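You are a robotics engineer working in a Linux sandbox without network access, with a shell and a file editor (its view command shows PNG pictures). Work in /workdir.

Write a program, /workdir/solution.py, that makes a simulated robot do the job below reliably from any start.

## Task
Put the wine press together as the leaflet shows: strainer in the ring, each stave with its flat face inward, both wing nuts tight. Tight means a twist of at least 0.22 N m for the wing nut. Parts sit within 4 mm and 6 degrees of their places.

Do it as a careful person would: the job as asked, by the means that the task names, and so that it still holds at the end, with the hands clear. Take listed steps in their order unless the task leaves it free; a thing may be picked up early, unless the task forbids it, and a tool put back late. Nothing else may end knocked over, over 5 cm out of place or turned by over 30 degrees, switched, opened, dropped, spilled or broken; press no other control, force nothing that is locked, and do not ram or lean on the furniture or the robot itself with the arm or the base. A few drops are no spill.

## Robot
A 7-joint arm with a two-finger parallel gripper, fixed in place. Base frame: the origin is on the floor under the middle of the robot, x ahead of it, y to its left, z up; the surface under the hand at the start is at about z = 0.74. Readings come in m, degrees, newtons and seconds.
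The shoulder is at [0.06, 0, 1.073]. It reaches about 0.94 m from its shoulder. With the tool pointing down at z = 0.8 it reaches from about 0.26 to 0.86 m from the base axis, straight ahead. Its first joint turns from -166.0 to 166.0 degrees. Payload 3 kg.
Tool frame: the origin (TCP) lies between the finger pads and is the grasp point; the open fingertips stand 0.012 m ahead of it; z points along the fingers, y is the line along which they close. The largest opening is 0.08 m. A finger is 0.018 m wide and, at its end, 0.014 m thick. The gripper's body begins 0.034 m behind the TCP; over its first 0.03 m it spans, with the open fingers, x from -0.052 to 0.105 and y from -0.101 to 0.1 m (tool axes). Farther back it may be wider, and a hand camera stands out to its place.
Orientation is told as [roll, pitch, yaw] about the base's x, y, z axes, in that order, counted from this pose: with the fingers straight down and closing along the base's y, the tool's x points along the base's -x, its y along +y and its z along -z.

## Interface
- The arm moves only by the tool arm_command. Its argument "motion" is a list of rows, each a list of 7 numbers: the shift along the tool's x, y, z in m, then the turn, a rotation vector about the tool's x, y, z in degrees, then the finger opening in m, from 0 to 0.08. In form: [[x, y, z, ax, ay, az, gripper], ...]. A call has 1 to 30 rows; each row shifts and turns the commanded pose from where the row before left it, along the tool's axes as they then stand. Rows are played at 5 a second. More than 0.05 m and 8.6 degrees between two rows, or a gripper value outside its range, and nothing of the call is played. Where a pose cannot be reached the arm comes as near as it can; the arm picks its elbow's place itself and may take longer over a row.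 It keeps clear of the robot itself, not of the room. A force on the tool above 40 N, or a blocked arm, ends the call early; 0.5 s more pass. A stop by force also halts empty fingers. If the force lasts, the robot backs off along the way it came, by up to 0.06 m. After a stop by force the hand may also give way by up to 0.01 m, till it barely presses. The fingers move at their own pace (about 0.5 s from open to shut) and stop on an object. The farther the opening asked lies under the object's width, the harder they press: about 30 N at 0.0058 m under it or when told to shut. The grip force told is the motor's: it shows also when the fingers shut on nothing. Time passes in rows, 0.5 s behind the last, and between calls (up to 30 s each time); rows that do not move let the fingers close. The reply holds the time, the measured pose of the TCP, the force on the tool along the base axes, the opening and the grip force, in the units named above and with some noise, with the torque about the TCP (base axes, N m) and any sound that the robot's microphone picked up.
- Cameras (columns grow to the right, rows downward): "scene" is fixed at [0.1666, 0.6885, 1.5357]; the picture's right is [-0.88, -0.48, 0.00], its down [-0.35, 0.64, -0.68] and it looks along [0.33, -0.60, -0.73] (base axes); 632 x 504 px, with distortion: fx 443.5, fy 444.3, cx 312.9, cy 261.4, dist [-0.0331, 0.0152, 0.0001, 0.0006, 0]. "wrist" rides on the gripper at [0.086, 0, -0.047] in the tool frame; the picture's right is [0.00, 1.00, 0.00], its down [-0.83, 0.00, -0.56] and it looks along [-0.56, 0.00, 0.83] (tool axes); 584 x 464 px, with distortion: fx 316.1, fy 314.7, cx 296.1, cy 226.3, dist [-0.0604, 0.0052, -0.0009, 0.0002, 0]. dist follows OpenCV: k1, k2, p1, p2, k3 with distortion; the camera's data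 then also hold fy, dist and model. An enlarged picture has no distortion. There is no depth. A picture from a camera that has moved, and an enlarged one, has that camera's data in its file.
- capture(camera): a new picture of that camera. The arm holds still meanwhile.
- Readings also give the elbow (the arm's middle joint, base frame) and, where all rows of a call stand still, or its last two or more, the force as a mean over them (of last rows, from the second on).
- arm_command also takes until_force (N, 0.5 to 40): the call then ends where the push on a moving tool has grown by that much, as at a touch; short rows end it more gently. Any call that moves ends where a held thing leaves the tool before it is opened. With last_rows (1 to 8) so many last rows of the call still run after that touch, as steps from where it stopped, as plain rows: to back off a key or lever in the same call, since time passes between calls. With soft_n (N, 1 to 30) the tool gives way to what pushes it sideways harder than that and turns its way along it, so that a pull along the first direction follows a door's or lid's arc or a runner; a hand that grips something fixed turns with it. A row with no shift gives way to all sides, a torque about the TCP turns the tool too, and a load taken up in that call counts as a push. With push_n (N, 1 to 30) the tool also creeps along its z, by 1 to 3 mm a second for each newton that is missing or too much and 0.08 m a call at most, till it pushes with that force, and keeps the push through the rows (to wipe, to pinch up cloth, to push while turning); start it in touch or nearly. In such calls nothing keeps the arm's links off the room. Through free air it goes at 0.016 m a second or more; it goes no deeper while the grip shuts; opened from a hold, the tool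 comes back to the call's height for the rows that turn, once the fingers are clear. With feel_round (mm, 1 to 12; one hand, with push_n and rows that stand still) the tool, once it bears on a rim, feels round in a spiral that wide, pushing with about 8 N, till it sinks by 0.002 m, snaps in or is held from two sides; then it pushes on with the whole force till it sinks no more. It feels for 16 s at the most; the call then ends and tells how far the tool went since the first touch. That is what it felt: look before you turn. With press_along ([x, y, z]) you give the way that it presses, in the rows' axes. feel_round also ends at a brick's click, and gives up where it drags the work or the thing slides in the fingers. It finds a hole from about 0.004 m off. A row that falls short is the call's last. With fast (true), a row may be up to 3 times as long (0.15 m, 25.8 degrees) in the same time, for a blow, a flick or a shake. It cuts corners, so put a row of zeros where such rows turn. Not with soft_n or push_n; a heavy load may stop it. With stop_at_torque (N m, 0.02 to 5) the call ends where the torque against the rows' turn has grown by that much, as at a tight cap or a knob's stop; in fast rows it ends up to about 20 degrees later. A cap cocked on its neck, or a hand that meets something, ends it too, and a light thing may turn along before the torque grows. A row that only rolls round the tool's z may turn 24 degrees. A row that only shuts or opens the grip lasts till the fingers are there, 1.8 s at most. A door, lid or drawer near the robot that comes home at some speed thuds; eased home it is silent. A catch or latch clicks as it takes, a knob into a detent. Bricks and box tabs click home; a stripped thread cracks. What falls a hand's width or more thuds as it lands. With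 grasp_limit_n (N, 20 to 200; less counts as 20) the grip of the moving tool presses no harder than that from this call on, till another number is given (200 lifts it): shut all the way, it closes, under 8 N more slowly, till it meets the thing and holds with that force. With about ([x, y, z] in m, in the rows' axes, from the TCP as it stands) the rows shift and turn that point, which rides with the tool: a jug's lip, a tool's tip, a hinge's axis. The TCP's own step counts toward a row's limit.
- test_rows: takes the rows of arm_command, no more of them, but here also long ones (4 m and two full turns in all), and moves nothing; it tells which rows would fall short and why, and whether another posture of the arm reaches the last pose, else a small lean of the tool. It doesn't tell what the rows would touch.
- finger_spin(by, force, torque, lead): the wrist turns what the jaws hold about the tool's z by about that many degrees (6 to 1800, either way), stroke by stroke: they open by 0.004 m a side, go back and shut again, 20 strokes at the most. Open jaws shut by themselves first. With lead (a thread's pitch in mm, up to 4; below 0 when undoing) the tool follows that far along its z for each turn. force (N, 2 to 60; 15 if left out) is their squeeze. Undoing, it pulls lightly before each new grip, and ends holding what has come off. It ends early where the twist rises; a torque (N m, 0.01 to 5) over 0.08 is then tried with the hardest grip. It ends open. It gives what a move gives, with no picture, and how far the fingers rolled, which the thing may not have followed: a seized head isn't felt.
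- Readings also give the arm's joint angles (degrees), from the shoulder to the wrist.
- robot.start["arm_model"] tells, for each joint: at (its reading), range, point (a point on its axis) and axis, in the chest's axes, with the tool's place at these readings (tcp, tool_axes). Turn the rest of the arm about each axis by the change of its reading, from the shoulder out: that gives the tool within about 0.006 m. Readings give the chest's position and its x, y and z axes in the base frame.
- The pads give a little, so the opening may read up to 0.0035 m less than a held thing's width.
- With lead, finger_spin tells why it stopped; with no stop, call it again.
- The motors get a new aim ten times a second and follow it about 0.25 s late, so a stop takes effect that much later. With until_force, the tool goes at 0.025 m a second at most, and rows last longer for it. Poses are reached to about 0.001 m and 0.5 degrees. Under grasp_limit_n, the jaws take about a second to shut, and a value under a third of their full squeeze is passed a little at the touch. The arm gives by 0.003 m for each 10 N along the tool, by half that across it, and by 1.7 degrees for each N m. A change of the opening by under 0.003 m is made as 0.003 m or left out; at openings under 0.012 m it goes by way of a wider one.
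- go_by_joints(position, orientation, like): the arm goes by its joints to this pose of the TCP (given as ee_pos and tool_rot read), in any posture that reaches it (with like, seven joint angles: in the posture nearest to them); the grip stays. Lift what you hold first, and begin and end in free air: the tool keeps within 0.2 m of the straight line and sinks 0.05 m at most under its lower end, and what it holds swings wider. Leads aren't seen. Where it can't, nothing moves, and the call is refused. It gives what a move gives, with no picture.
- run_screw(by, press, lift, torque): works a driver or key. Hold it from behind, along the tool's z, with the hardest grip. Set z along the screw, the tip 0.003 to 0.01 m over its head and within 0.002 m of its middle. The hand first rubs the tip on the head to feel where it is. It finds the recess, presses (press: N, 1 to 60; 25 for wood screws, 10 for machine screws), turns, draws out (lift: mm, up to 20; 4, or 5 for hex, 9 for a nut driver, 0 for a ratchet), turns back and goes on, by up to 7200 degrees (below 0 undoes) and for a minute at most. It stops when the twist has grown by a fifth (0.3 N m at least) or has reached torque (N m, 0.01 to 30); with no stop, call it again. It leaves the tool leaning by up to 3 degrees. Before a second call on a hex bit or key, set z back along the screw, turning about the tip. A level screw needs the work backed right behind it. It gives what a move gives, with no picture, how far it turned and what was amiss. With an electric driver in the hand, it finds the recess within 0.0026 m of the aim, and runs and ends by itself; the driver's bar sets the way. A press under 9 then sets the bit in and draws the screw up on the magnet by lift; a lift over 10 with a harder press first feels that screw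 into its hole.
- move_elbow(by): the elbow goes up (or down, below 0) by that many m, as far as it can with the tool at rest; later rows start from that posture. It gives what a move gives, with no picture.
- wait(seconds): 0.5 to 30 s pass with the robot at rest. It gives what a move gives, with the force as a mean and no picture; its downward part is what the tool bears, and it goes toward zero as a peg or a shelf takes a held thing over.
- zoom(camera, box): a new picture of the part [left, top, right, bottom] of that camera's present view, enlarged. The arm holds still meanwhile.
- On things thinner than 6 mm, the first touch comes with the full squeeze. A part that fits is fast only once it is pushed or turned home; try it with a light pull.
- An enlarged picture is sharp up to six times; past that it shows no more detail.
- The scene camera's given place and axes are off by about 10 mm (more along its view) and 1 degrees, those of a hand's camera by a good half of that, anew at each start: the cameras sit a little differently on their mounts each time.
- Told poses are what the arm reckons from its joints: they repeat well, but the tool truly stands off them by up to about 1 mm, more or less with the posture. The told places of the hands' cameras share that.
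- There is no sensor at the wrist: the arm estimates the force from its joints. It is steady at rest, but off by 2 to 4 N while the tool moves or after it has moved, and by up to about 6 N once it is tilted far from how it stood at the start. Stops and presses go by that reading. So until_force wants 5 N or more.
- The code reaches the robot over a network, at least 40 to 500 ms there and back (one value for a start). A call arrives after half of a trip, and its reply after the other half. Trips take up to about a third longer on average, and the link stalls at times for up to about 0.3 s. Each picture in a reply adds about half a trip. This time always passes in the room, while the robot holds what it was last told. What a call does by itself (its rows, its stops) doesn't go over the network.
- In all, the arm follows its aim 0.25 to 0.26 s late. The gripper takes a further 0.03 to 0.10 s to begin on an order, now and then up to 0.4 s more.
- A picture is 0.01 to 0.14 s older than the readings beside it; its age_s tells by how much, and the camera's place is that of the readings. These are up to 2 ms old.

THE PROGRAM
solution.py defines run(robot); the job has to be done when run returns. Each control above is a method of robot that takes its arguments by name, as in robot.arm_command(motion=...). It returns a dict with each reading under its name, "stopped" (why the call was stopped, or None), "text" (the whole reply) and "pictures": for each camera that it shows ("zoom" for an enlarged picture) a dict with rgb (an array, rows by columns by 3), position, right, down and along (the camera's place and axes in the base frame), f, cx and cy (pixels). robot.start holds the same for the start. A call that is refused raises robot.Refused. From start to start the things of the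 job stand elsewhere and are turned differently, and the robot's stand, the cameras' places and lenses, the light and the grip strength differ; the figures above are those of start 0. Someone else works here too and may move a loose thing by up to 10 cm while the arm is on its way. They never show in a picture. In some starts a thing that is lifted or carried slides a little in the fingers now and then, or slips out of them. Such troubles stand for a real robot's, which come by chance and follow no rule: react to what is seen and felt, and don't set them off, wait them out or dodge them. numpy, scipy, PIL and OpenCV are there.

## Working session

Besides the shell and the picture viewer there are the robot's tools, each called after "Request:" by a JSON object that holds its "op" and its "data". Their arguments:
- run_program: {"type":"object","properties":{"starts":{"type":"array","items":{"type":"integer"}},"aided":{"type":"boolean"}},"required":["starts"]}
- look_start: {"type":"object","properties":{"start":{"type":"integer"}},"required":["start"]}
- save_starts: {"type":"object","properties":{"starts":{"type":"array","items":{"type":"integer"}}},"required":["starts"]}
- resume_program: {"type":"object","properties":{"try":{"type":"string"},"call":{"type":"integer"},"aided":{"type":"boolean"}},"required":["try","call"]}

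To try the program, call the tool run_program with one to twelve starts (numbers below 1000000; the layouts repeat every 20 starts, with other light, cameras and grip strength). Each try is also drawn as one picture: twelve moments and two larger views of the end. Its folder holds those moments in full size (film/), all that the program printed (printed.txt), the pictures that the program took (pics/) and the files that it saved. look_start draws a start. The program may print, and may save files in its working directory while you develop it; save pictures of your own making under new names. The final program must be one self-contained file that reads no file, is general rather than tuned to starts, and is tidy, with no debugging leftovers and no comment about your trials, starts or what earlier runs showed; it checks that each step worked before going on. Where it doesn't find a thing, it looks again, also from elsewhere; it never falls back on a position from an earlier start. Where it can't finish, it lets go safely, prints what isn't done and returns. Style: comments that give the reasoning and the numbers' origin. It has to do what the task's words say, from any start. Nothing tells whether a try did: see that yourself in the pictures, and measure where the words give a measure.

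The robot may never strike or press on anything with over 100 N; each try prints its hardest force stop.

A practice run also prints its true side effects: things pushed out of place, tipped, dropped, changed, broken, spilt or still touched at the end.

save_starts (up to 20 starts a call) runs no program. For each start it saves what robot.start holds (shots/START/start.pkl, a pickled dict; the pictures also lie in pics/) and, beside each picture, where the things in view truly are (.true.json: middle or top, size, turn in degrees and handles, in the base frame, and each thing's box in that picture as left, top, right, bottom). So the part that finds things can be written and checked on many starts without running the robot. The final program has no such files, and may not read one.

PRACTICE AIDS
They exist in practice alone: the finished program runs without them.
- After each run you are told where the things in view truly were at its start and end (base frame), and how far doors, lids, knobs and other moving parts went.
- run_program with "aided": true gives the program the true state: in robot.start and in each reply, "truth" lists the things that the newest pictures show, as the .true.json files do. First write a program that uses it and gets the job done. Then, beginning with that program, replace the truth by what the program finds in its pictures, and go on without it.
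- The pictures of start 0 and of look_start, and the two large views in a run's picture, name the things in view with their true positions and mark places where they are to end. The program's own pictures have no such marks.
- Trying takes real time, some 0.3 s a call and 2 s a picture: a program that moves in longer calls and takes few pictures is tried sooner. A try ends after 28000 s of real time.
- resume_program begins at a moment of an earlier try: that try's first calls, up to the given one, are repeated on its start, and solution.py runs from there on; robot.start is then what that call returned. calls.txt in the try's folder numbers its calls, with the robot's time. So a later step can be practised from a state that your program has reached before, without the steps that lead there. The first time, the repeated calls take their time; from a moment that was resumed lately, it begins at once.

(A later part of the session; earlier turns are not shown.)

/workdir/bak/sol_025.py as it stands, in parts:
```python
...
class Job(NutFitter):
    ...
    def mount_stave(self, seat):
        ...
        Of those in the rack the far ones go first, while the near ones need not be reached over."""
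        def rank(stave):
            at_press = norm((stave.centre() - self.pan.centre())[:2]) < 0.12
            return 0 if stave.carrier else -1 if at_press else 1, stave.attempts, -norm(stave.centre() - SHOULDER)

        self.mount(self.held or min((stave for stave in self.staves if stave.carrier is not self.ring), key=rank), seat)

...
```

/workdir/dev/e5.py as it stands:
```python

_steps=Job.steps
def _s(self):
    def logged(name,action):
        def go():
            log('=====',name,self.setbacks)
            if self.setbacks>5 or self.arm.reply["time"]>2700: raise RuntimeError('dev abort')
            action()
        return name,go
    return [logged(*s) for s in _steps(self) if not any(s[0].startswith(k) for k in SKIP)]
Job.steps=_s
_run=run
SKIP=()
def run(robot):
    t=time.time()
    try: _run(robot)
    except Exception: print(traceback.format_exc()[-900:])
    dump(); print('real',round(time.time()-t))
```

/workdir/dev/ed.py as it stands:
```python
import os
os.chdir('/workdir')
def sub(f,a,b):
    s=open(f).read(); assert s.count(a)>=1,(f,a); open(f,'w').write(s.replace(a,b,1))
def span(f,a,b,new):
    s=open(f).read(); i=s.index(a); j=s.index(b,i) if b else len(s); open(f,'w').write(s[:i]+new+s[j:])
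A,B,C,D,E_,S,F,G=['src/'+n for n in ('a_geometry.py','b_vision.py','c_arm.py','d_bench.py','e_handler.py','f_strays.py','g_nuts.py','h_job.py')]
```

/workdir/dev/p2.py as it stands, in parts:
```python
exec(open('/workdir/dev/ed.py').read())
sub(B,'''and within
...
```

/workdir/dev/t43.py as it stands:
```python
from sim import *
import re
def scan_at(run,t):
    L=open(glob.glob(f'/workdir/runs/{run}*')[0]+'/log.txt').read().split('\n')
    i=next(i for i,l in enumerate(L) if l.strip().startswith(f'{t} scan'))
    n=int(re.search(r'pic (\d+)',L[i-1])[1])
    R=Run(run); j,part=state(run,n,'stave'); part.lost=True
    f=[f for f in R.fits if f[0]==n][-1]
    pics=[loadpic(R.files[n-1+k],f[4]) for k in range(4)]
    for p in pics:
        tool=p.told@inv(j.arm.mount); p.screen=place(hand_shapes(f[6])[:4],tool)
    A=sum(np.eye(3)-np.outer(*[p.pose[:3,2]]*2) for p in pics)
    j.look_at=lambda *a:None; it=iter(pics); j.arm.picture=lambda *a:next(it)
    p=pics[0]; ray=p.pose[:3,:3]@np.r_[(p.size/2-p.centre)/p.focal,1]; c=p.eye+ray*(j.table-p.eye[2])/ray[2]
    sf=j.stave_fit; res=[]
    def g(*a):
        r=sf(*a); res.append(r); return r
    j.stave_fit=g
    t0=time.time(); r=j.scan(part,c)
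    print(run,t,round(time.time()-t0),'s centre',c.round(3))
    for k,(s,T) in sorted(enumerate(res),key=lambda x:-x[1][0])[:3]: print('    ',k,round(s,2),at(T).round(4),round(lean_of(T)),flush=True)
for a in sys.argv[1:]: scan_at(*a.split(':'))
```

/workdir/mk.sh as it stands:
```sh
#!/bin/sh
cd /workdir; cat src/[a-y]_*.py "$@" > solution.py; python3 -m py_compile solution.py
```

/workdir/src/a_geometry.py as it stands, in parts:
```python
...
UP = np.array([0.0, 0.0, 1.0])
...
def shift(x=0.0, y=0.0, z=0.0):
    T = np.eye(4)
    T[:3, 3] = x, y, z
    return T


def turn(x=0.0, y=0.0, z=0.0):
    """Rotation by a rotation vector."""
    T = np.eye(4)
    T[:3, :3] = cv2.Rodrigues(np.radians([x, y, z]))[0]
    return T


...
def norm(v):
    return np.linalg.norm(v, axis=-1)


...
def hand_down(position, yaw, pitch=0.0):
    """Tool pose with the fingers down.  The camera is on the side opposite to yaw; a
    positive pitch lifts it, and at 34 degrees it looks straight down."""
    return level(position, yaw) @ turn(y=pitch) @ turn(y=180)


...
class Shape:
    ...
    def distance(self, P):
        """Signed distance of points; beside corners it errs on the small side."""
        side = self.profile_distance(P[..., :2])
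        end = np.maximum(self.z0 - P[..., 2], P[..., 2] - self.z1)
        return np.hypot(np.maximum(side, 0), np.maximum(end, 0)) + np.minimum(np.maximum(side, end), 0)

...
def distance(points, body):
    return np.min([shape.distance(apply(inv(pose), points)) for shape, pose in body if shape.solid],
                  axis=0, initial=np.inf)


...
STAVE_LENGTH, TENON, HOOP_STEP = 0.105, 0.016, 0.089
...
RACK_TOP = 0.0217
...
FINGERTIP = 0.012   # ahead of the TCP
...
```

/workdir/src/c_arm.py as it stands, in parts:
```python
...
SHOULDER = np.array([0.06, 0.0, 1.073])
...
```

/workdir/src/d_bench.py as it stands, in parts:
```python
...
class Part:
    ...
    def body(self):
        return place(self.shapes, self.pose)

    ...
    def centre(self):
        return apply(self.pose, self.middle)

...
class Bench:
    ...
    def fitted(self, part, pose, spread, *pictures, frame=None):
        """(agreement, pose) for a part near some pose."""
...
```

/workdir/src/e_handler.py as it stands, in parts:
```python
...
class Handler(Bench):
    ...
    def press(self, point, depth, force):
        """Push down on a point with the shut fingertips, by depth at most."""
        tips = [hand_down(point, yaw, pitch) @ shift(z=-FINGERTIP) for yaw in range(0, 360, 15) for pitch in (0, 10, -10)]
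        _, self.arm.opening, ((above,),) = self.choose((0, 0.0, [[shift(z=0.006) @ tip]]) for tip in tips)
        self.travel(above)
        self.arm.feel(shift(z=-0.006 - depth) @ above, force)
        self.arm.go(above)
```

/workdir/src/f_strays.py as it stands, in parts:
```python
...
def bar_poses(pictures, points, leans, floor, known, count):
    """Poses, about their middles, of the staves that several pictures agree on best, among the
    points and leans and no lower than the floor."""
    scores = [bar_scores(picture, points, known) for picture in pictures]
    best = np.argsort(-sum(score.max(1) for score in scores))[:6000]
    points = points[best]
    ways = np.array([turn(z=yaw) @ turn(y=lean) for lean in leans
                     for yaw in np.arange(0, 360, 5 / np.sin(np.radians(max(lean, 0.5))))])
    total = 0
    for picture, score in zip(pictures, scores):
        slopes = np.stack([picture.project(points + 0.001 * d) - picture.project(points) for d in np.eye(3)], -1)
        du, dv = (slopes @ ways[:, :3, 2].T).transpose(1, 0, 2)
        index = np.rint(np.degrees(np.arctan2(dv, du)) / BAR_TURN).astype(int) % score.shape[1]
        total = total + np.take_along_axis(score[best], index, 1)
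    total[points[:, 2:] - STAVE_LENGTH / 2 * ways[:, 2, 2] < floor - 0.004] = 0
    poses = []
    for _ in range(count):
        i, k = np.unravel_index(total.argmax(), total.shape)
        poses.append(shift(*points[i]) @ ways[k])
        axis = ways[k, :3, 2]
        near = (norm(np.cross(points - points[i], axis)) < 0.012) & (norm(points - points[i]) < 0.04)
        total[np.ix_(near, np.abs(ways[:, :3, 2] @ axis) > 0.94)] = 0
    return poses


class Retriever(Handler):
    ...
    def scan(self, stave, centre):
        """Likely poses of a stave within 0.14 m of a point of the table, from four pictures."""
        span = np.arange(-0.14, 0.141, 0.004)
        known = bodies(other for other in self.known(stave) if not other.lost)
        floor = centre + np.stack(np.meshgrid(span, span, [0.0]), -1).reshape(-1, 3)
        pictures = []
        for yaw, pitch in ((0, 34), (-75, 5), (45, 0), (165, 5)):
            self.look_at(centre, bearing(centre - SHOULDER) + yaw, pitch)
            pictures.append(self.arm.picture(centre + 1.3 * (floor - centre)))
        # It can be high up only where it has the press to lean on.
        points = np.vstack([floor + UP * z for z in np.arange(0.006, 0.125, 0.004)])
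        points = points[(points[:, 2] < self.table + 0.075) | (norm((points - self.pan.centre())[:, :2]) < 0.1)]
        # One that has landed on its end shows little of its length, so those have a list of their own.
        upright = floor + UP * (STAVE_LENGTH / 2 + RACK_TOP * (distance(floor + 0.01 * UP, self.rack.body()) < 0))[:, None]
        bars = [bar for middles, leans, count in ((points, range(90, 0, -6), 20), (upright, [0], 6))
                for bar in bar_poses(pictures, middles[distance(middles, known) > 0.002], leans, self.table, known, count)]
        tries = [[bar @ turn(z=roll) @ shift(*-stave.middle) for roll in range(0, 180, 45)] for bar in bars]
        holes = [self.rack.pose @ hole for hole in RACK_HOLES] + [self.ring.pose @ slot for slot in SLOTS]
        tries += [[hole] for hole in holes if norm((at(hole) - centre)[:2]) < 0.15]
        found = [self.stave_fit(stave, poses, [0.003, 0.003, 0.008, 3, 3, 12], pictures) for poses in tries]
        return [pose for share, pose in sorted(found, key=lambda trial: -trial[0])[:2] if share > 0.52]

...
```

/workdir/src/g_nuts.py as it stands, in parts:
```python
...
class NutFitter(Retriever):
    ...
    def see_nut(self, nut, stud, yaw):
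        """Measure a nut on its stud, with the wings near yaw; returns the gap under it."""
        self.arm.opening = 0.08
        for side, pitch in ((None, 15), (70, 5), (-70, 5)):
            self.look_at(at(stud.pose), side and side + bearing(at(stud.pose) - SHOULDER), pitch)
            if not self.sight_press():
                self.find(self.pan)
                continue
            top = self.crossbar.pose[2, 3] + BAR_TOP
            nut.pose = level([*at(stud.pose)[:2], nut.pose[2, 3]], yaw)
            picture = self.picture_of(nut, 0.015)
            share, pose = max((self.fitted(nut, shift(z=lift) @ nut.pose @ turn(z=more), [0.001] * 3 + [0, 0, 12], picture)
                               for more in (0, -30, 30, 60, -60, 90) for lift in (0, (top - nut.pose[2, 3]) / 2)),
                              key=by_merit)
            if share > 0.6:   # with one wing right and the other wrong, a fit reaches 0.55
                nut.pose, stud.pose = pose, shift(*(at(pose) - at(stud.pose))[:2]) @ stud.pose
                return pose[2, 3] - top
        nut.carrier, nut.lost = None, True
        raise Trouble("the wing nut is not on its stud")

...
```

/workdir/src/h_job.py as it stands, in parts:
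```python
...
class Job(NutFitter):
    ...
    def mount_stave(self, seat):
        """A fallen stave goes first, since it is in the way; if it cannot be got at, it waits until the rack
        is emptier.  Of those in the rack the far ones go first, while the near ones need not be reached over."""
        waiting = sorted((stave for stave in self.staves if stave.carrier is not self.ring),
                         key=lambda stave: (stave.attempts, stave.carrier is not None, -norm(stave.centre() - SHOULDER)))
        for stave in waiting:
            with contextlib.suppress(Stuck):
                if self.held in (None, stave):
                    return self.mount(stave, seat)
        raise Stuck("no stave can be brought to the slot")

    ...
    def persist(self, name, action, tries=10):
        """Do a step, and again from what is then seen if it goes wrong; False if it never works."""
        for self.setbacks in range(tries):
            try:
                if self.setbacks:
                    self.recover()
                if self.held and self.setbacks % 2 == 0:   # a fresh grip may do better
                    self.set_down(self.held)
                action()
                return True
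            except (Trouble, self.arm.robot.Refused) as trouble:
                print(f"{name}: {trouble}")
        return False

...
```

```bash
cd /workdir; python3 - <<'P'
exec(open('dev/ed.py').read())
sub(E_,'''        tips = [hand_down(point, yaw, pitch) @ shift(z=-FINGERTIP) for yaw in range(0, 360, 15) for pitch in (0, 10, -10)]
''','''        tips = [hand_down(point, yaw, pitch) @ shift(z=-FINGERTIP)
                for yaw in range(0, 360, 15) for pitch in (0, 10, -10)]
''')
span(S,'        # One that has landed on its end','        tries = [[bar','''        bars = bar_poses(pictures, points, range(90, 0, -6), self.table, known, 20)
        # One that has landed on its end shows little of its length, so those have a list of their own.
        on_rack = distance(floor + 0.01 * UP, self.rack.body()) < 0
        upright = floor + np.outer(STAVE_LENGTH / 2 + RACK_TOP * on_rack, UP)
        bars += bar_poses(pictures, upright, [0], self.table, known, 6)
''')
sub(S,'''    points and leans and no lower than the floor."""
''','''    points and leans, outside the known body and no lower than the floor."""
    points = points[distance(points, known) > 0.002]
''')
sub(F,'''            share, pose = max((self.fitted(nut, shift(z=lift) @ nut.pose @ turn(z=more), [0.001] * 3 + [0, 0, 12], picture)
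                               for more in (0, -30, 30, 60, -60, 90) for lift in (0, (top - nut.pose[2, 3]) / 2)),
                              key=by_merit)
''','''            guesses = [shift(z=lift) @ nut.pose @ turn(z=more)
                       for more in (0, -30, 30, 60, -60, 90) for lift in (0, (top - nut.pose[2, 3]) / 2)]
            share, pose = max((self.fitted(nut, guess, [0.001] * 3 + [0, 0, 12], picture) for guess in guesses),
                              key=by_merit)
''')
sub(G,'''        waiting = sorted((stave for stave in self.staves if stave.carrier is not self.ring),
                         key=lambda stave: (stave.attempts, stave.carrier is not None, -norm(stave.centre() - SHOULDER)))
        for stave in waiting:
''','''        def rank(stave):
            return stave.attempts, stave.carrier is not None, -norm(stave.centre() - SHOULDER)

        for stave in sorted((stave for stave in self.staves if stave.carrier is not self.ring), key=rank):
''')
sub(G,'''            except (Trouble, self.arm.robot.Refused) as trouble:
''','''            except (Trouble, self.arm.robot.Refused, ValueError) as trouble:   # the last from an empty picture
''')
P
./mk.sh; awk 'length>120{print FILENAME": "FNR": "length}' src/*.py; cd dev; python3 t43.py 036_start13:762.9; cd ..; sed -i 's/>2700/>3300/' dev/e5.py; ./mk.sh dev/dbg.py dev/e5.py
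```

```text
036_start13 762.9 27 s centre [0.589 0.215 0.74 ]
     21 0.64 [0.5901 0.1953 0.7595] 0
     15 0.47 [0.5953 0.0438 0.7485] 91
     0 0.47 [0.6215 0.0696 0.7474] 89
```

Request:
{"op": "run_program", "data": {"starts": [12,18,20,21,22,23,24,25,26,27,32,38]}}

```text
start 12: the program ran to its end; ended at 1494 s after 1009 calls; force stops 0; side effects: none; picture: runs/037_start12/film.png
truly, at the start (base frame, m): press pan middle [0.51, -0.054, 0.838], turned 0.0 degrees; stave ring middle [0.39, 0.172, 0.75], turned -78.0 degrees; round strainer middle [0.414, -0.261, 0.756], turned 86.0 degrees; oak stave middle [0.572, -0.258, 0.798], turned -161.0 degrees; oak stave middle [0.59, -0.311, 0.798], turned -161.0 degrees; oak stave middle [0.607, -0.364, 0.798], turned -161.0 degrees; oak stave middle [0.625, -0.417, 0.798], turned -161.0 degrees; oak stave middle [0.621, -0.241, 0.798], turned -161.0 degrees; oak stave middle [0.639, -0.294, 0.798], turned -161.0 degrees; oak stave middle [0.657, -0.348, 0.798], turned -161.0 degrees; oak stave middle [0.674, -0.401, 0.798], turned -161.0 degrees; oak stave middle [0.67, -0.225, 0.798], turned -161.0 degrees; oak stave middle [0.688, -0.278, 0.798], turned -161.0 degrees; oak stave middle [0.706, -0.331, 0.798], turned -161.0 degrees; oak stave middle [0.724, -0.384, 0.798], turned -161.0 degrees; basket hoop middle [0.447, 0.426, 0.749], turned 150.0 degrees
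truly, at the end (base frame, m): press pan middle [0.51, -0.054, 0.838], turned 0.0 degrees; stave ring middle [0.511, -0.042, 0.795], turned -119.0 degrees; round strainer middle [0.511, -0.042, 0.801], turned 112.0 degrees; oak stave middle [0.541, -0.092, 0.842], turned -59.0 degrees; oak stave middle [0.483, -0.093, 0.842], turned -120.0 degrees; oak stave middle [0.46, -0.014, 0.842], turned 151.0 degrees; oak stave middle [0.539, 0.009, 0.842], turned 61.0 degrees; oak stave middle [0.512, -0.101, 0.842], turned -89.0 degrees; oak stave middle [0.461, -0.072, 0.842], turned -149.0 degrees; oak stave middle [0.51, 0.016, 0.842], turned 91.0 degrees; oak stave middle [0.569, -0.041, 0.842], turned 1.0 degrees; oak stave middle [0.452, -0.043, 0.842], turned -179.0 degrees; oak stave middle [0.481, 0.008, 0.842], turned 121.0 degrees; oak stave middle [0.561, -0.012, 0.842], turned 31.0 degrees; oak stave middle [0.562, -0.071, 0.842], turned -29.0 degrees; basket hoop middle [0.511, -0.043, 0.887], turned 94.0 degrees
wing nut 2: the arm did not get to its aim (stopped in row 12: the held thing left the tool; the commanded pose is now the measured one)
The wine press is assembled.
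real 1731

start 18: the program ran to its end; ended at 1345 s after 946 calls; force stops 0; side effects: none; picture: runs/037_start18/film.png
truly, at the start (base frame, m): press pan middle [0.373, 0.427, 0.838], turned -130.0 degrees; stave ring middle [0.224, 0.568, 0.75], turned -46.0 degrees; round strainer middle [0.491, 0.603, 0.756], turned 21.0 degrees; oak stave middle [0.454, 0.279, 0.798], turned -133.0 degrees; oak stave middle [0.496, 0.241, 0.798], turned -133.0 degrees; oak stave middle [0.537, 0.203, 0.798], turned -133.0 degrees; oak stave middle [0.578, 0.165, 0.798], turned -133.0 degrees; oak stave middle [0.49, 0.317, 0.798], turned -133.0 degrees; oak stave middle [0.531, 0.28, 0.798], turned -133.0 degrees; oak stave middle [0.572, 0.242, 0.798], turned -133.0 degrees; oak stave middle [0.613, 0.204, 0.798], turned -133.0 degrees; oak stave middle [0.525, 0.356, 0.798], turned -133.0 degrees; oak stave middle [0.566, 0.318, 0.798], turned -133.0 degrees; oak stave middle [0.607, 0.28, 0.798], turned -133.0 degrees; oak stave middle [0.648, 0.242, 0.798], turned -133.0 degrees; basket hoop middle [0.044, 0.66, 0.749], turned -13.0 degrees
truly, at the end (base frame, m): press pan middle [0.373, 0.427, 0.838], turned -130.0 degrees; stave ring middle [0.383, 0.42, 0.795], turned -129.0 degrees; round strainer middle [0.383, 0.42, 0.801], turned 11.0 degrees; oak stave middle [0.346, 0.374, 0.842], turned -129.0 degrees; oak stave middle [0.329, 0.399, 0.842], turned -159.0 degrees; oak stave middle [0.325, 0.429, 0.842], turned 171.0 degrees; oak stave middle [0.362, 0.474, 0.842], turned 111.0 degrees; oak stave middle [0.337, 0.456, 0.842], turned 141.0 degrees; oak stave middle [0.392, 0.477, 0.842], turned 82.0 degrees; oak stave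 middle [0.419, 0.465, 0.842], turned 51.0 degrees; oak stave middle [0.441, 0.411, 0.842], turned -9.0 degrees; oak stave middle [0.437, 0.441, 0.842], turned 21.0 degrees; oak stave middle [0.428, 0.383, 0.842], turned -40.0 degrees; oak stave middle [0.404, 0.365, 0.842], turned -69.0 degrees; oak stave middle [0.374, 0.362, 0.842], turned -99.0 degrees; basket hoop middle [0.383, 0.419, 0.887], turned -50.0 degrees
The wine press is assembled.
real 1630

start 20: the program ran to its end; ended at 1585 s after 1017 calls; force stops 0; side effects: none; picture: runs/037_start20/film.png
truly, at the start (base frame, m): press pan middle [0.504, -0.05, 0.838], turned 21.0 degrees; stave ring middle [0.352, 0.17, 0.75], turned -94.0 degrees; round strainer middle [0.288, -0.255, 0.756], turned 176.0 degrees; oak stave middle [0.46, -0.297, 0.798], turned -162.0 degrees; oak stave middle [0.477, -0.35, 0.798], turned -162.0 degrees; oak stave middle [0.494, -0.403, 0.798], turned -162.0 degrees; oak stave middle [0.512, -0.457, 0.798], turned -162.0 degrees; oak stave middle [0.509, -0.281, 0.798], turned -162.0 degrees; oak stave middle [0.527, -0.334, 0.798], turned -162.0 degrees; oak stave middle [0.544, -0.387, 0.798], turned -162.0 degrees; oak stave middle [0.561, -0.441, 0.798], turned -162.0 degrees; oak stave middle [0.559, -0.265, 0.798], turned -162.0 degrees; oak stave middle [0.576, -0.318, 0.798], turned -162.0 degrees; oak stave middle [0.593, -0.371, 0.798], turned -162.0 degrees; oak stave middle [0.611, -0.424, 0.798], turned -162.0 degrees; basket hoop middle [0.388, 0.365, 0.749], turned -66.0 degrees
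truly, at the end (base frame, m): press pan middle [0.503, -0.05, 0.838], turned 20.0 degrees; stave ring middle [0.498, -0.039, 0.795], turned -131.0 degrees; round strainer middle [0.498, -0.038, 0.801], turned -135.0 degrees; oak stave middle [0.517, -0.095, 0.842], turned -70.0 degrees; oak stave middle [0.46, -0.083, 0.842], turned -131.0 degrees; oak stave middle [0.453, -0.001, 0.842], turned 139.0 degrees; oak stave middle [0.536, 0.005, 0.842], turned 49.0 degrees; oak stave middle [0.487, -0.097, 0.842], turned -101.0 degrees; oak stave middle [0.44, -0.029, 0.842], turned 169.0 degrees; oak stave middle [0.508, 0.018, 0.842], turned 79.0 degrees; oak stave middle [0.555, -0.05, 0.842], turned -11.0 degrees; oak stave middle [0.442, -0.059, 0.842], turned -161.0 degrees; oak stave middle [0.479, 0.016, 0.842], turned 109.0 degrees; oak stave middle [0.553, -0.02, 0.842], turned 19.0 degrees; oak stave middle [0.542, -0.077, 0.842], turned -40.0 degrees; basket hoop middle [0.498, -0.039, 0.887], turned -167.0 degrees
hoop: the hoop is no longer where it was
The wine press is assembled.
real 1822

start 21: the program ran to its end; ended at 1934 s after 1442 calls; force stops 0; side effects: none; picture: runs/037_start21/film.png
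truly, at the start (base frame, m): press pan middle [0.362, 0.441, 0.838], turned -58.0 degrees; stave ring middle [0.134, 0.536, 0.75], turned 140.0 degrees; round strainer middle [0.42, 0.196, 0.756], turned -21.0 degrees; oak stave middle [0.56, 0.258, 0.798], turned -128.0 degrees; oak stave middle [0.604, 0.223, 0.798], turned -128.0 degrees; oak stave middle [0.648, 0.189, 0.798], turned -128.0 degrees; oak stave middle [0.692, 0.154, 0.798], turned -128.0 degrees; oak stave middle [0.592, 0.299, 0.798], turned -128.0 degrees; oak stave middle [0.636, 0.264, 0.798], turned -128.0 degrees; oak stave middle [0.68, 0.23, 0.798], turned -128.0 degrees; oak stave middle [0.724, 0.195, 0.798], turned -128.0 degrees; oak stave middle [0.624, 0.34, 0.798], turned -128.0 degrees; oak stave middle [0.668, 0.305, 0.798], turned -128.0 degrees; oak stave middle [0.712, 0.27, 0.798], turned -128.0 degrees; oak stave middle [0.756, 0.236, 0.798], turned -128.0 degrees; basket hoop middle [-0.02, 0.651, 0.749], turned -52.0 degrees
truly, at the end (base frame, m): press pan middle [0.362, 0.441, 0.838], turned -58.0 degrees; stave ring middle [0.372, 0.446, 0.795], turned 63.0 degrees; round strainer middle [0.372, 0.447, 0.801], turned 10.0 degrees; oak stave middle [0.346, 0.394, 0.842], turned -116.0 degrees; oak stave middle [0.323, 0.414, 0.842], turned -147.0 degrees; oak stave middle [0.32, 0.473, 0.842], turned 153.0 degrees; oak stave middle [0.369, 0.505, 0.842], turned 93.0 degrees; oak stave middle [0.314, 0.443, 0.842], turned -177.0 degrees; oak stave middle [0.341, 0.495, 0.842], turned 123.0 degrees; oak stave middle [0.424, 0.42, 0.842], turned -26.0 degrees; oak stave middle [0.399, 0.499, 0.842], turned 64.0 degrees; oak stave middle [0.431, 0.45, 0.842], turned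 3.0 degrees; oak stave middle [0.404, 0.397, 0.842], turned -57.0 degrees; oak stave middle [0.376, 0.388, 0.842], turned -87.0 degrees; basket hoop middle [0.372, 0.447, 0.887], turned -109.0 degrees; press crossbar middle [0.372, 0.447, 0.943], turned -59.0 degrees
finding the parts: the ring is nowhere to be seen
finding the parts: the ring is nowhere to be seen
stave 2: the arm did not get to its aim (stopped in row 4: the held thing left the tool; the commanded pose is now the measured one)
The wine press is assembled.
real 2225

start 22: the program ran to its end; ended at 1320 s after 1000 calls; force stops 0; side effects: none; picture: runs/037_start22/film.png
truly, at the start (base frame, m): press pan middle [0.381, 0.29, 0.838], turned -22.0 degrees; stave ring middle [0.163, 0.43, 0.75], turned -129.0 degrees; round strainer middle [0.583, 0.417, 0.756], turned -65.0 degrees; oak stave middle [0.586, 0.225, 0.798], turned -141.0 degrees; oak stave middle [0.621, 0.181, 0.798], turned -141.0 degrees; oak stave middle [0.656, 0.137, 0.798], turned -141.0 degrees; oak stave middle [0.691, 0.094, 0.798], turned -141.0 degrees; oak stave middle [0.626, 0.257, 0.798], turned -141.0 degrees; oak stave middle [0.661, 0.213, 0.798], turned -141.0 degrees; oak stave middle [0.697, 0.17, 0.798], turned -141.0 degrees; oak stave middle [0.732, 0.126, 0.798], turned -141.0 degrees; oak stave middle [0.667, 0.29, 0.798], turned -141.0 degrees; oak stave middle [0.702, 0.246, 0.798], turned -141.0 degrees; oak stave middle [0.737, 0.202, 0.798], turned -141.0 degrees; oak stave middle [0.772, 0.159, 0.798], turned -141.0 degrees; basket hoop middle [0.039, 0.591, 0.749], turned 22.0 degrees
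truly, at the end (base frame, m): press pan middle [0.381, 0.29, 0.838], turned -22.0 degrees; stave ring middle [0.386, 0.301, 0.795], turned -172.0 degrees; round strainer middle [0.386, 0.3, 0.801], turned -86.0 degrees; oak stave middle [0.394, 0.243, 0.842], turned -82.0 degrees; oak stave middle [0.364, 0.246, 0.842], turned -112.0 degrees; oak stave middle [0.34, 0.265, 0.842], turned -142.0 degrees; oak stave middle [0.332, 0.323, 0.842], turned 158.0 degrees; oak stave middle [0.328, 0.292, 0.842], turned -172.0 degrees; oak stave middle [0.35, 0.347, 0.842], turned 128.0 degrees; oak stave middle [0.378, 0.359, 0.842], turned 98.0 degrees; oak stave middle [0.433, 0.337, 0.842], turned 38.0 degrees; oak stave middle [0.408, 0.355, 0.842], turned 68.0 degrees; oak stave middle [0.444, 0.309, 0.842], turned 8.0 degrees; oak stave middle [0.441, 0.279, 0.842], turned -22.0 degrees; oak stave middle [0.422, 0.254, 0.842], turned -52.0 degrees; basket hoop middle [0.386, 0.301, 0.887], turned -29.0 degrees
finding the parts: the ring was not to be seen from enough sides
The wine press is assembled.
real 1632

start 23: the program ran to its end; ended at 1332 s after 1023 calls; force stops 0; side effects: none; picture: runs/037_start23/film.png
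truly, at the start (base frame, m): press pan middle [0.349, 0.367, 0.838], turned -41.0 degrees; stave ring middle [0.142, 0.472, 0.75], turned 125.0 degrees; round strainer middle [0.503, 0.492, 0.756], turned -24.0 degrees; oak stave middle [0.542, 0.245, 0.798], turned -124.0 degrees; oak stave middle [0.589, 0.214, 0.798], turned -124.0 degrees; oak stave middle [0.636, 0.183, 0.798], turned -124.0 degrees; oak stave middle [0.682, 0.152, 0.798], turned -124.0 degrees; oak stave middle [0.571, 0.288, 0.798], turned -124.0 degrees; oak stave middle [0.618, 0.257, 0.798], turned -124.0 degrees; oak stave middle [0.664, 0.226, 0.798], turned -124.0 degrees; oak stave middle [0.711, 0.195, 0.798], turned -124.0 degrees; oak stave middle [0.6, 0.331, 0.798], turned -124.0 degrees; oak stave middle [0.646, 0.3, 0.798], turned -124.0 degrees; oak stave middle [0.693, 0.269, 0.798], turned -124.0 degrees; oak stave middle [0.74, 0.238, 0.798], turned -124.0 degrees; basket hoop middle [-0.017, 0.652, 0.749], turned 17.0 degrees
truly, at the end (base frame, m): press pan middle [0.348, 0.366, 0.838], turned -41.0 degrees; stave ring middle [0.357, 0.375, 0.795], turned 107.0 degrees; round strainer middle [0.357, 0.376, 0.801], turned -6.0 degrees; oak stave middle [0.4, 0.335, 0.842], turned -43.0 degrees; oak stave middle [0.374, 0.319, 0.842], turned -73.0 degrees; oak stave middle [0.317, 0.332, 0.842], turned -133.0 degrees; oak stave middle [0.314, 0.415, 0.842], turned 137.0 degrees; oak stave middle [0.343, 0.317, 0.842], turned -103.0 degrees; oak stave middle [0.301, 0.358, 0.842], turned -163.0 degrees; oak stave middle [0.339, 0.431, 0.842], turned 107.0 degrees; oak stave middle [0.397, 0.418, 0.842], turned 47.0 degrees; oak stave middle [0.3, 0.388, 0.842],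 turned 167.0 degrees; oak stave middle [0.37, 0.432, 0.842], turned 78.0 degrees; oak stave middle [0.413, 0.392, 0.842], turned 17.0 degrees; oak stave middle [0.413, 0.361, 0.842], turned -13.0 degrees; basket hoop middle [0.357, 0.375, 0.887], turned -25.0 degrees
The wine press is assembled.
real 1671

start 24: the program ran to its end; ended at 2113 s after 1149 calls; force stops 0; side effects: none; picture: runs/037_start24/film.png
truly, at the start (base frame, m): press pan middle [0.31, 0.283, 0.838], turned 12.0 degrees; stave ring middle [0.133, 0.442, 0.75], turned 139.0 degrees; round strainer middle [0.419, 0.097, 0.756], turned 44.0 degrees; oak stave middle [0.562, 0.234, 0.798], turned -169.0 degrees; oak stave middle [0.573, 0.179, 0.798], turned -169.0 degrees; oak stave middle [0.583, 0.124, 0.798], turned -169.0 degrees; oak stave middle [0.593, 0.069, 0.798], turned -169.0 degrees; oak stave middle [0.613, 0.244, 0.798], turned -169.0 degrees; oak stave middle [0.624, 0.189, 0.798], turned -169.0 degrees; oak stave middle [0.634, 0.134, 0.798], turned -169.0 degrees; oak stave middle [0.645, 0.079, 0.798], turned -169.0 degrees; oak stave middle [0.665, 0.254, 0.798], turned -169.0 degrees; oak stave middle [0.675, 0.198, 0.798], turned -169.0 degrees; oak stave middle [0.685, 0.143, 0.798], turned -169.0 degrees; oak stave middle [0.696, 0.088, 0.798], turned -169.0 degrees; basket hoop middle [-0.068, 0.577, 0.749], turned 69.0 degrees
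truly, at the end (base frame, m): press pan middle [0.311, 0.282, 0.838], turned 11.0 degrees; stave ring middle [0.308, 0.294, 0.795], turned 40.0 degrees; round strainer middle [0.309, 0.294, 0.801], turned 54.0 degrees; oak stave middle [0.27, 0.338, 0.842], turned 130.0 degrees; oak stave middle [0.253, 0.314, 0.842], turned 160.0 degrees; oak stave middle [0.263, 0.256, 0.842], turned -140.0 degrees; oak stave middle [0.251, 0.284, 0.842], turned -170.0 degrees; oak stave middle [0.353, 0.332, 0.842], turned 40.0 degrees; oak stave middle [0.298, 0.351, 0.842], turned 99.0 degrees; oak stave middle [0.328, 0.349, 0.842], turned 70.0 degrees; oak stave middle [0.288, 0.238, 0.842], turned -110.0 degrees; oak stave middle [0.318, 0.236, 0.842], turned -81.0 degrees; oak stave middle [0.345, 0.249, 0.842], turned -49.0 degrees; basket hoop middle [0.308, 0.293, 0.887], turned 78.0 degrees; press crossbar middle [0.309, 0.294, 0.943], turned -169.0 degrees; wing nut middle [0.206, 0.274, 0.938], turned -104.0 degrees
ring: the ring is no longer where it was
wing nut 2: the fingers did not close on the wing nut
The wine press is assembled.
real 2283

start 25: the program ran to its end; ended at 1674 s after 1052 calls; force stops 0; side effects: none; picture: runs/037_start25/film.png
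truly, at the start (base frame, m): press pan middle [0.492, -0.046, 0.838], turned -6.0 degrees; stave ring middle [0.435, 0.163, 0.75], turned -92.0 degrees; round strainer middle [0.449, -0.321, 0.756], turned 180.0 degrees; oak stave middle [0.569, -0.224, 0.798], turned 176.0 degrees; oak stave middle [0.565, -0.279, 0.798], turned 176.0 degrees; oak stave middle [0.56, -0.335, 0.798], turned 176.0 degrees; oak stave middle [0.556, -0.391, 0.798], turned 176.0 degrees; oak stave middle [0.621, -0.228, 0.798], turned 176.0 degrees; oak stave middle [0.617, -0.283, 0.798], turned 176.0 degrees; oak stave middle [0.612, -0.339, 0.798], turned 176.0 degrees; oak stave middle [0.608, -0.395, 0.798], turned 176.0 degrees; oak stave middle [0.673, -0.232, 0.798], turned 176.0 degrees; oak stave middle [0.669, -0.287, 0.798], turned 176.0 degrees; oak stave middle [0.664, -0.343, 0.798], turned 176.0 degrees; oak stave middle [0.66, -0.399, 0.798], turned 176.0 degrees; basket hoop middle [0.436, 0.434, 0.749], turned 36.0 degrees
truly, at the end (base frame, m): press pan middle [0.492, -0.046, 0.838], turned -6.0 degrees; stave ring middle [0.494, -0.035, 0.795], turned -96.0 degrees; round strainer middle [0.494, -0.034, 0.801], turned -126.0 degrees; oak stave middle [0.541, -0.07, 0.842], turned -36.0 degrees; oak stave middle [0.517, -0.089, 0.842], turned -66.0 degrees; oak stave middle [0.488, -0.093, 0.842], turned -96.0 degrees; oak stave middle [0.436, -0.029, 0.842], turned 174.0 degrees; oak stave middle [0.459, -0.083, 0.842], turned -126.0 degrees; oak stave middle [0.44, -0.059, 0.842], turned -156.0 degrees; oak stave middle [0.447, -0.001, 0.842], turned 143.0 degrees; oak stave middle [0.528, 0.011, 0.842], turned 54.0 degrees; oak stave middle [0.47,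 0.018, 0.842], turned 114.0 degrees; oak stave middle [0.5, 0.023, 0.842], turned 84.0 degrees; oak stave middle [0.547, -0.012, 0.842], turned 24.0 degrees; oak stave middle [0.552, -0.042, 0.842], turned -6.0 degrees; basket hoop middle [0.494, -0.036, 0.887], turned -30.0 degrees
The wine press is assembled.
real 1938

start 26: the program ran to its end; ended at 1920 s after 1202 calls; force stops 0; side effects: none; picture: runs/037_start26/film.png
truly, at the start (base frame, m): press pan middle [0.451, 0.355, 0.838], turned -136.0 degrees; stave ring middle [0.235, 0.505, 0.75], turned 112.0 degrees; round strainer middle [0.848, 0.114, 0.756], turned -29.0 degrees; oak stave middle [0.642, 0.332, 0.798], turned -154.0 degrees; oak stave middle [0.667, 0.281, 0.798], turned -154.0 degrees; oak stave middle [0.691, 0.231, 0.798], turned -154.0 degrees; oak stave middle [0.716, 0.18, 0.798], turned -154.0 degrees; oak stave middle [0.689, 0.354, 0.798], turned -154.0 degrees; oak stave middle [0.714, 0.304, 0.798], turned -154.0 degrees; oak stave middle [0.738, 0.253, 0.798], turned -154.0 degrees; oak stave middle [0.762, 0.203, 0.798], turned -154.0 degrees; oak stave middle [0.736, 0.377, 0.798], turned -154.0 degrees; oak stave middle [0.76, 0.327, 0.798], turned -154.0 degrees; oak stave middle [0.785, 0.276, 0.798], turned -154.0 degrees; oak stave middle [0.809, 0.226, 0.798], turned -154.0 degrees; basket hoop middle [0.06, 0.615, 0.749], turned -24.0 degrees
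truly, at the end (base frame, m): press pan middle [0.451, 0.355, 0.838], turned -136.0 degrees; stave ring middle [0.46, 0.347, 0.795], turned 43.0 degrees; oak stave middle [0.447, 0.405, 0.842], turned 103.0 degrees; oak stave middle [0.42, 0.39, 0.842], turned 133.0 degrees; oak stave middle [0.478, 0.403, 0.842], turned 73.0 degrees; oak stave middle [0.503, 0.387, 0.842], turned 43.0 degrees; basket hoop middle [0.46, 0.347, 0.887], turned -71.0 degrees; press crossbar middle [0.459, 0.346, 0.943], turned 43.0 degrees; wing nut middle [0.456, 0.41, 0.901], turned 149.0 degrees; leaflet middle [0.516, 0.798, 0.873], turned -47.0 degrees
wing nut 2: the arm did not get to its aim (stopped in row 4: the held thing left the tool; the commanded pose is now the measured one)
wing nut 2: the arm did not get to its aim (stopped in row 7: the held thing left the tool; the commanded pose is now the measured one)
wing nut 2: no pose of the hand is both in reach and clear
wing nut 2: no pose of the hand is both in reach and clear
wing nut 2: no pose of the hand is both in reach and clear
wing nut 2: no pose of the hand is both in reach and clear
Traceback (most recent call last):
  File "solution.py", line 2280, in run
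    try: _run(robot)
         ~~~~^^^^^^^
  File "solution.py", line 2198, in run
    undone = list(itertools.dropwhile(lambda step: job.persist(*step), job.steps()))
  File "solution.py", line 2198, in <lambda>
    undone = list(itertools.dropwhile(lambda step: job.persist(*step), job.steps()))
                                                   ~~~~~~~~~~~^^^^^^^
  File "solution.py", line 2177, in persist
    action()
    ~~~~~~^^
  File "solution.py", line 2271, in go
    if self.setbacks>5 or self.arm.reply["time"]>3300: raise RuntimeError('dev abort')
                                                       ^^^^^^^^^^^^^^^^^^^^^^^^^^^^^^^
RuntimeError: dev abort

real 2048

start 27: the program ran to its end; ended at 1665 s after 1236 calls; force stops 0; side effects: none; picture: runs/037_start27/film.png
truly, at the start (base frame, m): press pan middle [0.365, 0.415, 0.838], turned -55.0 degrees; stave ring middle [0.138, 0.5, 0.75], turned -43.0 degrees; round strainer middle [0.509, 0.088, 0.756], turned -38.0 degrees; oak stave middle [0.51, 0.308, 0.798], turned -134.0 degrees; oak stave middle [0.55, 0.269, 0.798], turned -134.0 degrees; oak stave middle [0.59, 0.23, 0.798], turned -134.0 degrees; oak stave middle [0.63, 0.191, 0.798], turned -134.0 degrees; oak stave middle [0.546, 0.345, 0.798], turned -134.0 degrees; oak stave middle [0.586, 0.306, 0.798], turned -134.0 degrees; oak stave middle [0.626, 0.267, 0.798], turned -134.0 degrees; oak stave middle [0.666, 0.228, 0.798], turned -134.0 degrees; oak stave middle [0.582, 0.382, 0.798], turned -134.0 degrees; oak stave middle [0.622, 0.343, 0.798], turned -134.0 degrees; oak stave middle [0.662, 0.304, 0.798], turned -134.0 degrees; oak stave middle [0.703, 0.265, 0.798], turned -134.0 degrees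; basket hoop middle [-0.071, 0.674, 0.749], turned -40.0 degrees
truly, at the end (base frame, m): press pan middle [0.365, 0.415, 0.838], turned -55.0 degrees; stave ring middle [0.375, 0.422, 0.795], turned -84.0 degrees; round strainer middle [0.375, 0.422, 0.801], turned 29.0 degrees; oak stave middle [0.382, 0.364, 0.842], turned -84.0 degrees; oak stave middle [0.351, 0.368, 0.842], turned -114.0 degrees; oak stave middle [0.328, 0.387, 0.842], turned -143.0 degrees; oak stave middle [0.321, 0.445, 0.842], turned 156.0 degrees; oak stave middle [0.317, 0.415, 0.842], turned -174.0 degrees; oak stave middle [0.34, 0.469, 0.842], turned 126.0 degrees; oak stave middle [0.369, 0.48, 0.842], turned 96.0 degrees; oak stave middle [0.422, 0.457, 0.842], turned 37.0 degrees; oak stave middle [0.399, 0.475, 0.842], turned 66.0 degrees; oak stave middle [0.433, 0.428, 0.842], turned 6.0 degrees; oak stave middle [0.428, 0.398, 0.842], turned -24.0 degrees; oak stave middle [0.41, 0.375, 0.842], turned -54.0 degrees; basket hoop middle [0.375, 0.422, 0.887], turned -94.0 degrees
wing nut 2: the fingers did not close on the wing nut
The wine press is assembled.
real 2029

start 32: the program ran to its end; ended at 1806 s after 1078 calls; force stops 0; side effects: none; picture: runs/037_start32/film.png
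truly, at the start (base frame, m): press pan middle [0.51, -0.054, 0.838], turned 0.0 degrees; stave ring middle [0.39, 0.172, 0.75], turned -78.0 degrees; round strainer middle [0.414, -0.261, 0.756], turned 86.0 degrees; oak stave middle [0.572, -0.258, 0.798], turned -161.0 degrees; oak stave middle [0.59, -0.311, 0.798], turned -161.0 degrees; oak stave middle [0.607, -0.364, 0.798], turned -161.0 degrees; oak stave middle [0.625, -0.417, 0.798], turned -161.0 degrees; oak stave middle [0.621, -0.241, 0.798], turned -161.0 degrees; oak stave middle [0.639, -0.294, 0.798], turned -161.0 degrees; oak stave middle [0.657, -0.348, 0.798], turned -161.0 degrees; oak stave middle [0.674, -0.401, 0.798], turned -161.0 degrees; oak stave middle [0.67, -0.225, 0.798], turned -161.0 degrees; oak stave middle [0.688, -0.278, 0.798], turned -161.0 degrees; oak stave middle [0.706, -0.331, 0.798], turned -161.0 degrees; oak stave middle [0.724, -0.384, 0.798], turned -161.0 degrees; basket hoop middle [0.447, 0.426, 0.749], turned 150.0 degrees
truly, at the end (base frame, m): press pan middle [0.51, -0.054, 0.838], turned 0.0 degrees; stave ring middle [0.511, -0.042, 0.795], turned -120.0 degrees; round strainer middle [0.511, -0.042, 0.801], turned 112.0 degrees; oak stave middle [0.54, -0.092, 0.842], turned -60.0 degrees; oak stave middle [0.482, -0.093, 0.842], turned -120.0 degrees; oak stave middle [0.46, -0.013, 0.842], turned 151.0 degrees; oak stave middle [0.54, 0.009, 0.842], turned 61.0 degrees; oak stave middle [0.511, -0.1, 0.842], turned -90.0 degrees; oak stave middle [0.46, -0.071, 0.842], turned -149.0 degrees; oak stave middle [0.511, 0.017, 0.842], turned 90.0 degrees; oak stave middle [0.569, -0.042, 0.842], turned 0.0 degrees; oak stave middle [0.452,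 -0.042, 0.842], turned -180.0 degrees; oak stave middle [0.481, 0.009, 0.842], turned 120.0 degrees; oak stave middle [0.561, -0.013, 0.842], turned 30.0 degrees; oak stave middle [0.561, -0.071, 0.842], turned -30.0 degrees; basket hoop middle [0.511, -0.042, 0.887], turned 90.0 degrees
strainer: the arm did not get to its aim (stopped in row 4: the held thing left the tool; the commanded pose is now the measured one)
The wine press is assembled.
real 2007

start 38: the program ran to its end; ended at 1602 s after 1202 calls; force stops 0; side effects: none; picture: runs/037_start38/film.png
truly, at the start (base frame, m): press pan middle [0.373, 0.426, 0.838], turned -130.0 degrees; stave ring middle [0.225, 0.568, 0.75], turned -46.0 degrees; round strainer middle [0.491, 0.603, 0.756], turned 20.0 degrees; oak stave middle [0.454, 0.279, 0.798], turned -133.0 degrees; oak stave middle [0.496, 0.241, 0.798], turned -133.0 degrees; oak stave middle [0.537, 0.203, 0.798], turned -133.0 degrees; oak stave middle [0.578, 0.165, 0.798], turned -133.0 degrees; oak stave middle [0.49, 0.317, 0.798], turned -133.0 degrees; oak stave middle [0.531, 0.279, 0.798], turned -133.0 degrees; oak stave middle [0.572, 0.241, 0.798], turned -133.0 degrees; oak stave middle [0.613, 0.203, 0.798], turned -133.0 degrees; oak stave middle [0.525, 0.356, 0.798], turned -133.0 degrees; oak stave middle [0.566, 0.318, 0.798], turned -133.0 degrees; oak stave middle [0.607, 0.28, 0.798], turned -133.0 degrees; oak stave middle [0.648, 0.242, 0.798], turned -133.0 degrees; basket hoop middle [0.044, 0.66, 0.749], turned -13.0 degrees
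truly, at the end (base frame, m): press pan middle [0.373, 0.426, 0.838], turned -130.0 degrees; stave ring middle [0.383, 0.418, 0.795], turned -129.0 degrees; round strainer middle [0.384, 0.419, 0.801], turned 39.0 degrees; oak stave middle [0.373, 0.36, 0.842], turned -99.0 degrees; oak stave middle [0.346, 0.373, 0.842], turned -129.0 degrees; oak stave middle [0.328, 0.398, 0.842], turned -160.0 degrees; oak stave middle [0.338, 0.456, 0.842], turned 141.0 degrees; oak stave middle [0.325, 0.428, 0.842], turned 171.0 degrees; oak stave middle [0.363, 0.473, 0.842], turned 110.0 degrees; oak stave middle [0.393, 0.476, 0.842], turned 80.0 degrees; oak stave middle [0.438, 0.439, 0.842], turned 20.0 degrees; oak stave middle [0.421, 0.464, 0.842], turned 50.0 degrees; oak stave middle [0.441, 0.408, 0.842], turned -9.0 degrees; oak stave middle [0.428, 0.381, 0.842], turned -40.0 degrees; oak stave middle [0.404, 0.364, 0.842], turned -69.0 degrees; basket hoop middle [0.383, 0.419, 0.887], turned -52.0 degrees
strainer: the strainer met something on its way down
strainer: the strainer met something on its way down
strainer: the strainer is no longer where it was
The wine press is assembled.
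real 1869
```

```bash
cd /workdir; ls; wc -l src/*.py; ls runs | tail -20; cat mk.sh; cat lg.sh
```

```text
__pycache__
at.sh
bak
dev
lg.sh
mk.sh
mont.py
pics
runs
shots
solution.py
src
start0
v
   353 src/a_geometry.py
   258 src/b_vision.py
   238 src/c_arm.py
   491 src/d_bench.py
   380 src/e_handler.py
   140 src/f_strays.py
   194 src/g_nuts.py
   147 src/h_job.py
  2201 total
036_start12
036_start13
036_start15
036_start16
036_start17
036_start18
036_start8
036_start9
037_start12
037_start18
037_start20
037_start21
037_start22
037_start23
037_start24
037_start25
037_start26
037_start27
037_start32
037_start38
#!/bin/sh
cd /workdir; cat src/[a-y]_*.py "$@" > solution.py; python3 -m py_compile solution.py
#!/bin/sh
# lg.sh run 'step' : condensed log from a step on
awk -v p="===== $2" 'index($0,p){f=1} f' runs/$1/log.txt | cut -c1-${W:-200} | grep -v -E "fit +pic|fit [0-9]+_wingnut.* 0\.[0-5][0-9]? \[|review .* True|find .*s $|identify .* True|fit [0-9]+_(pan|rack|crossbar|ring).* 0\.[7-9]"
```

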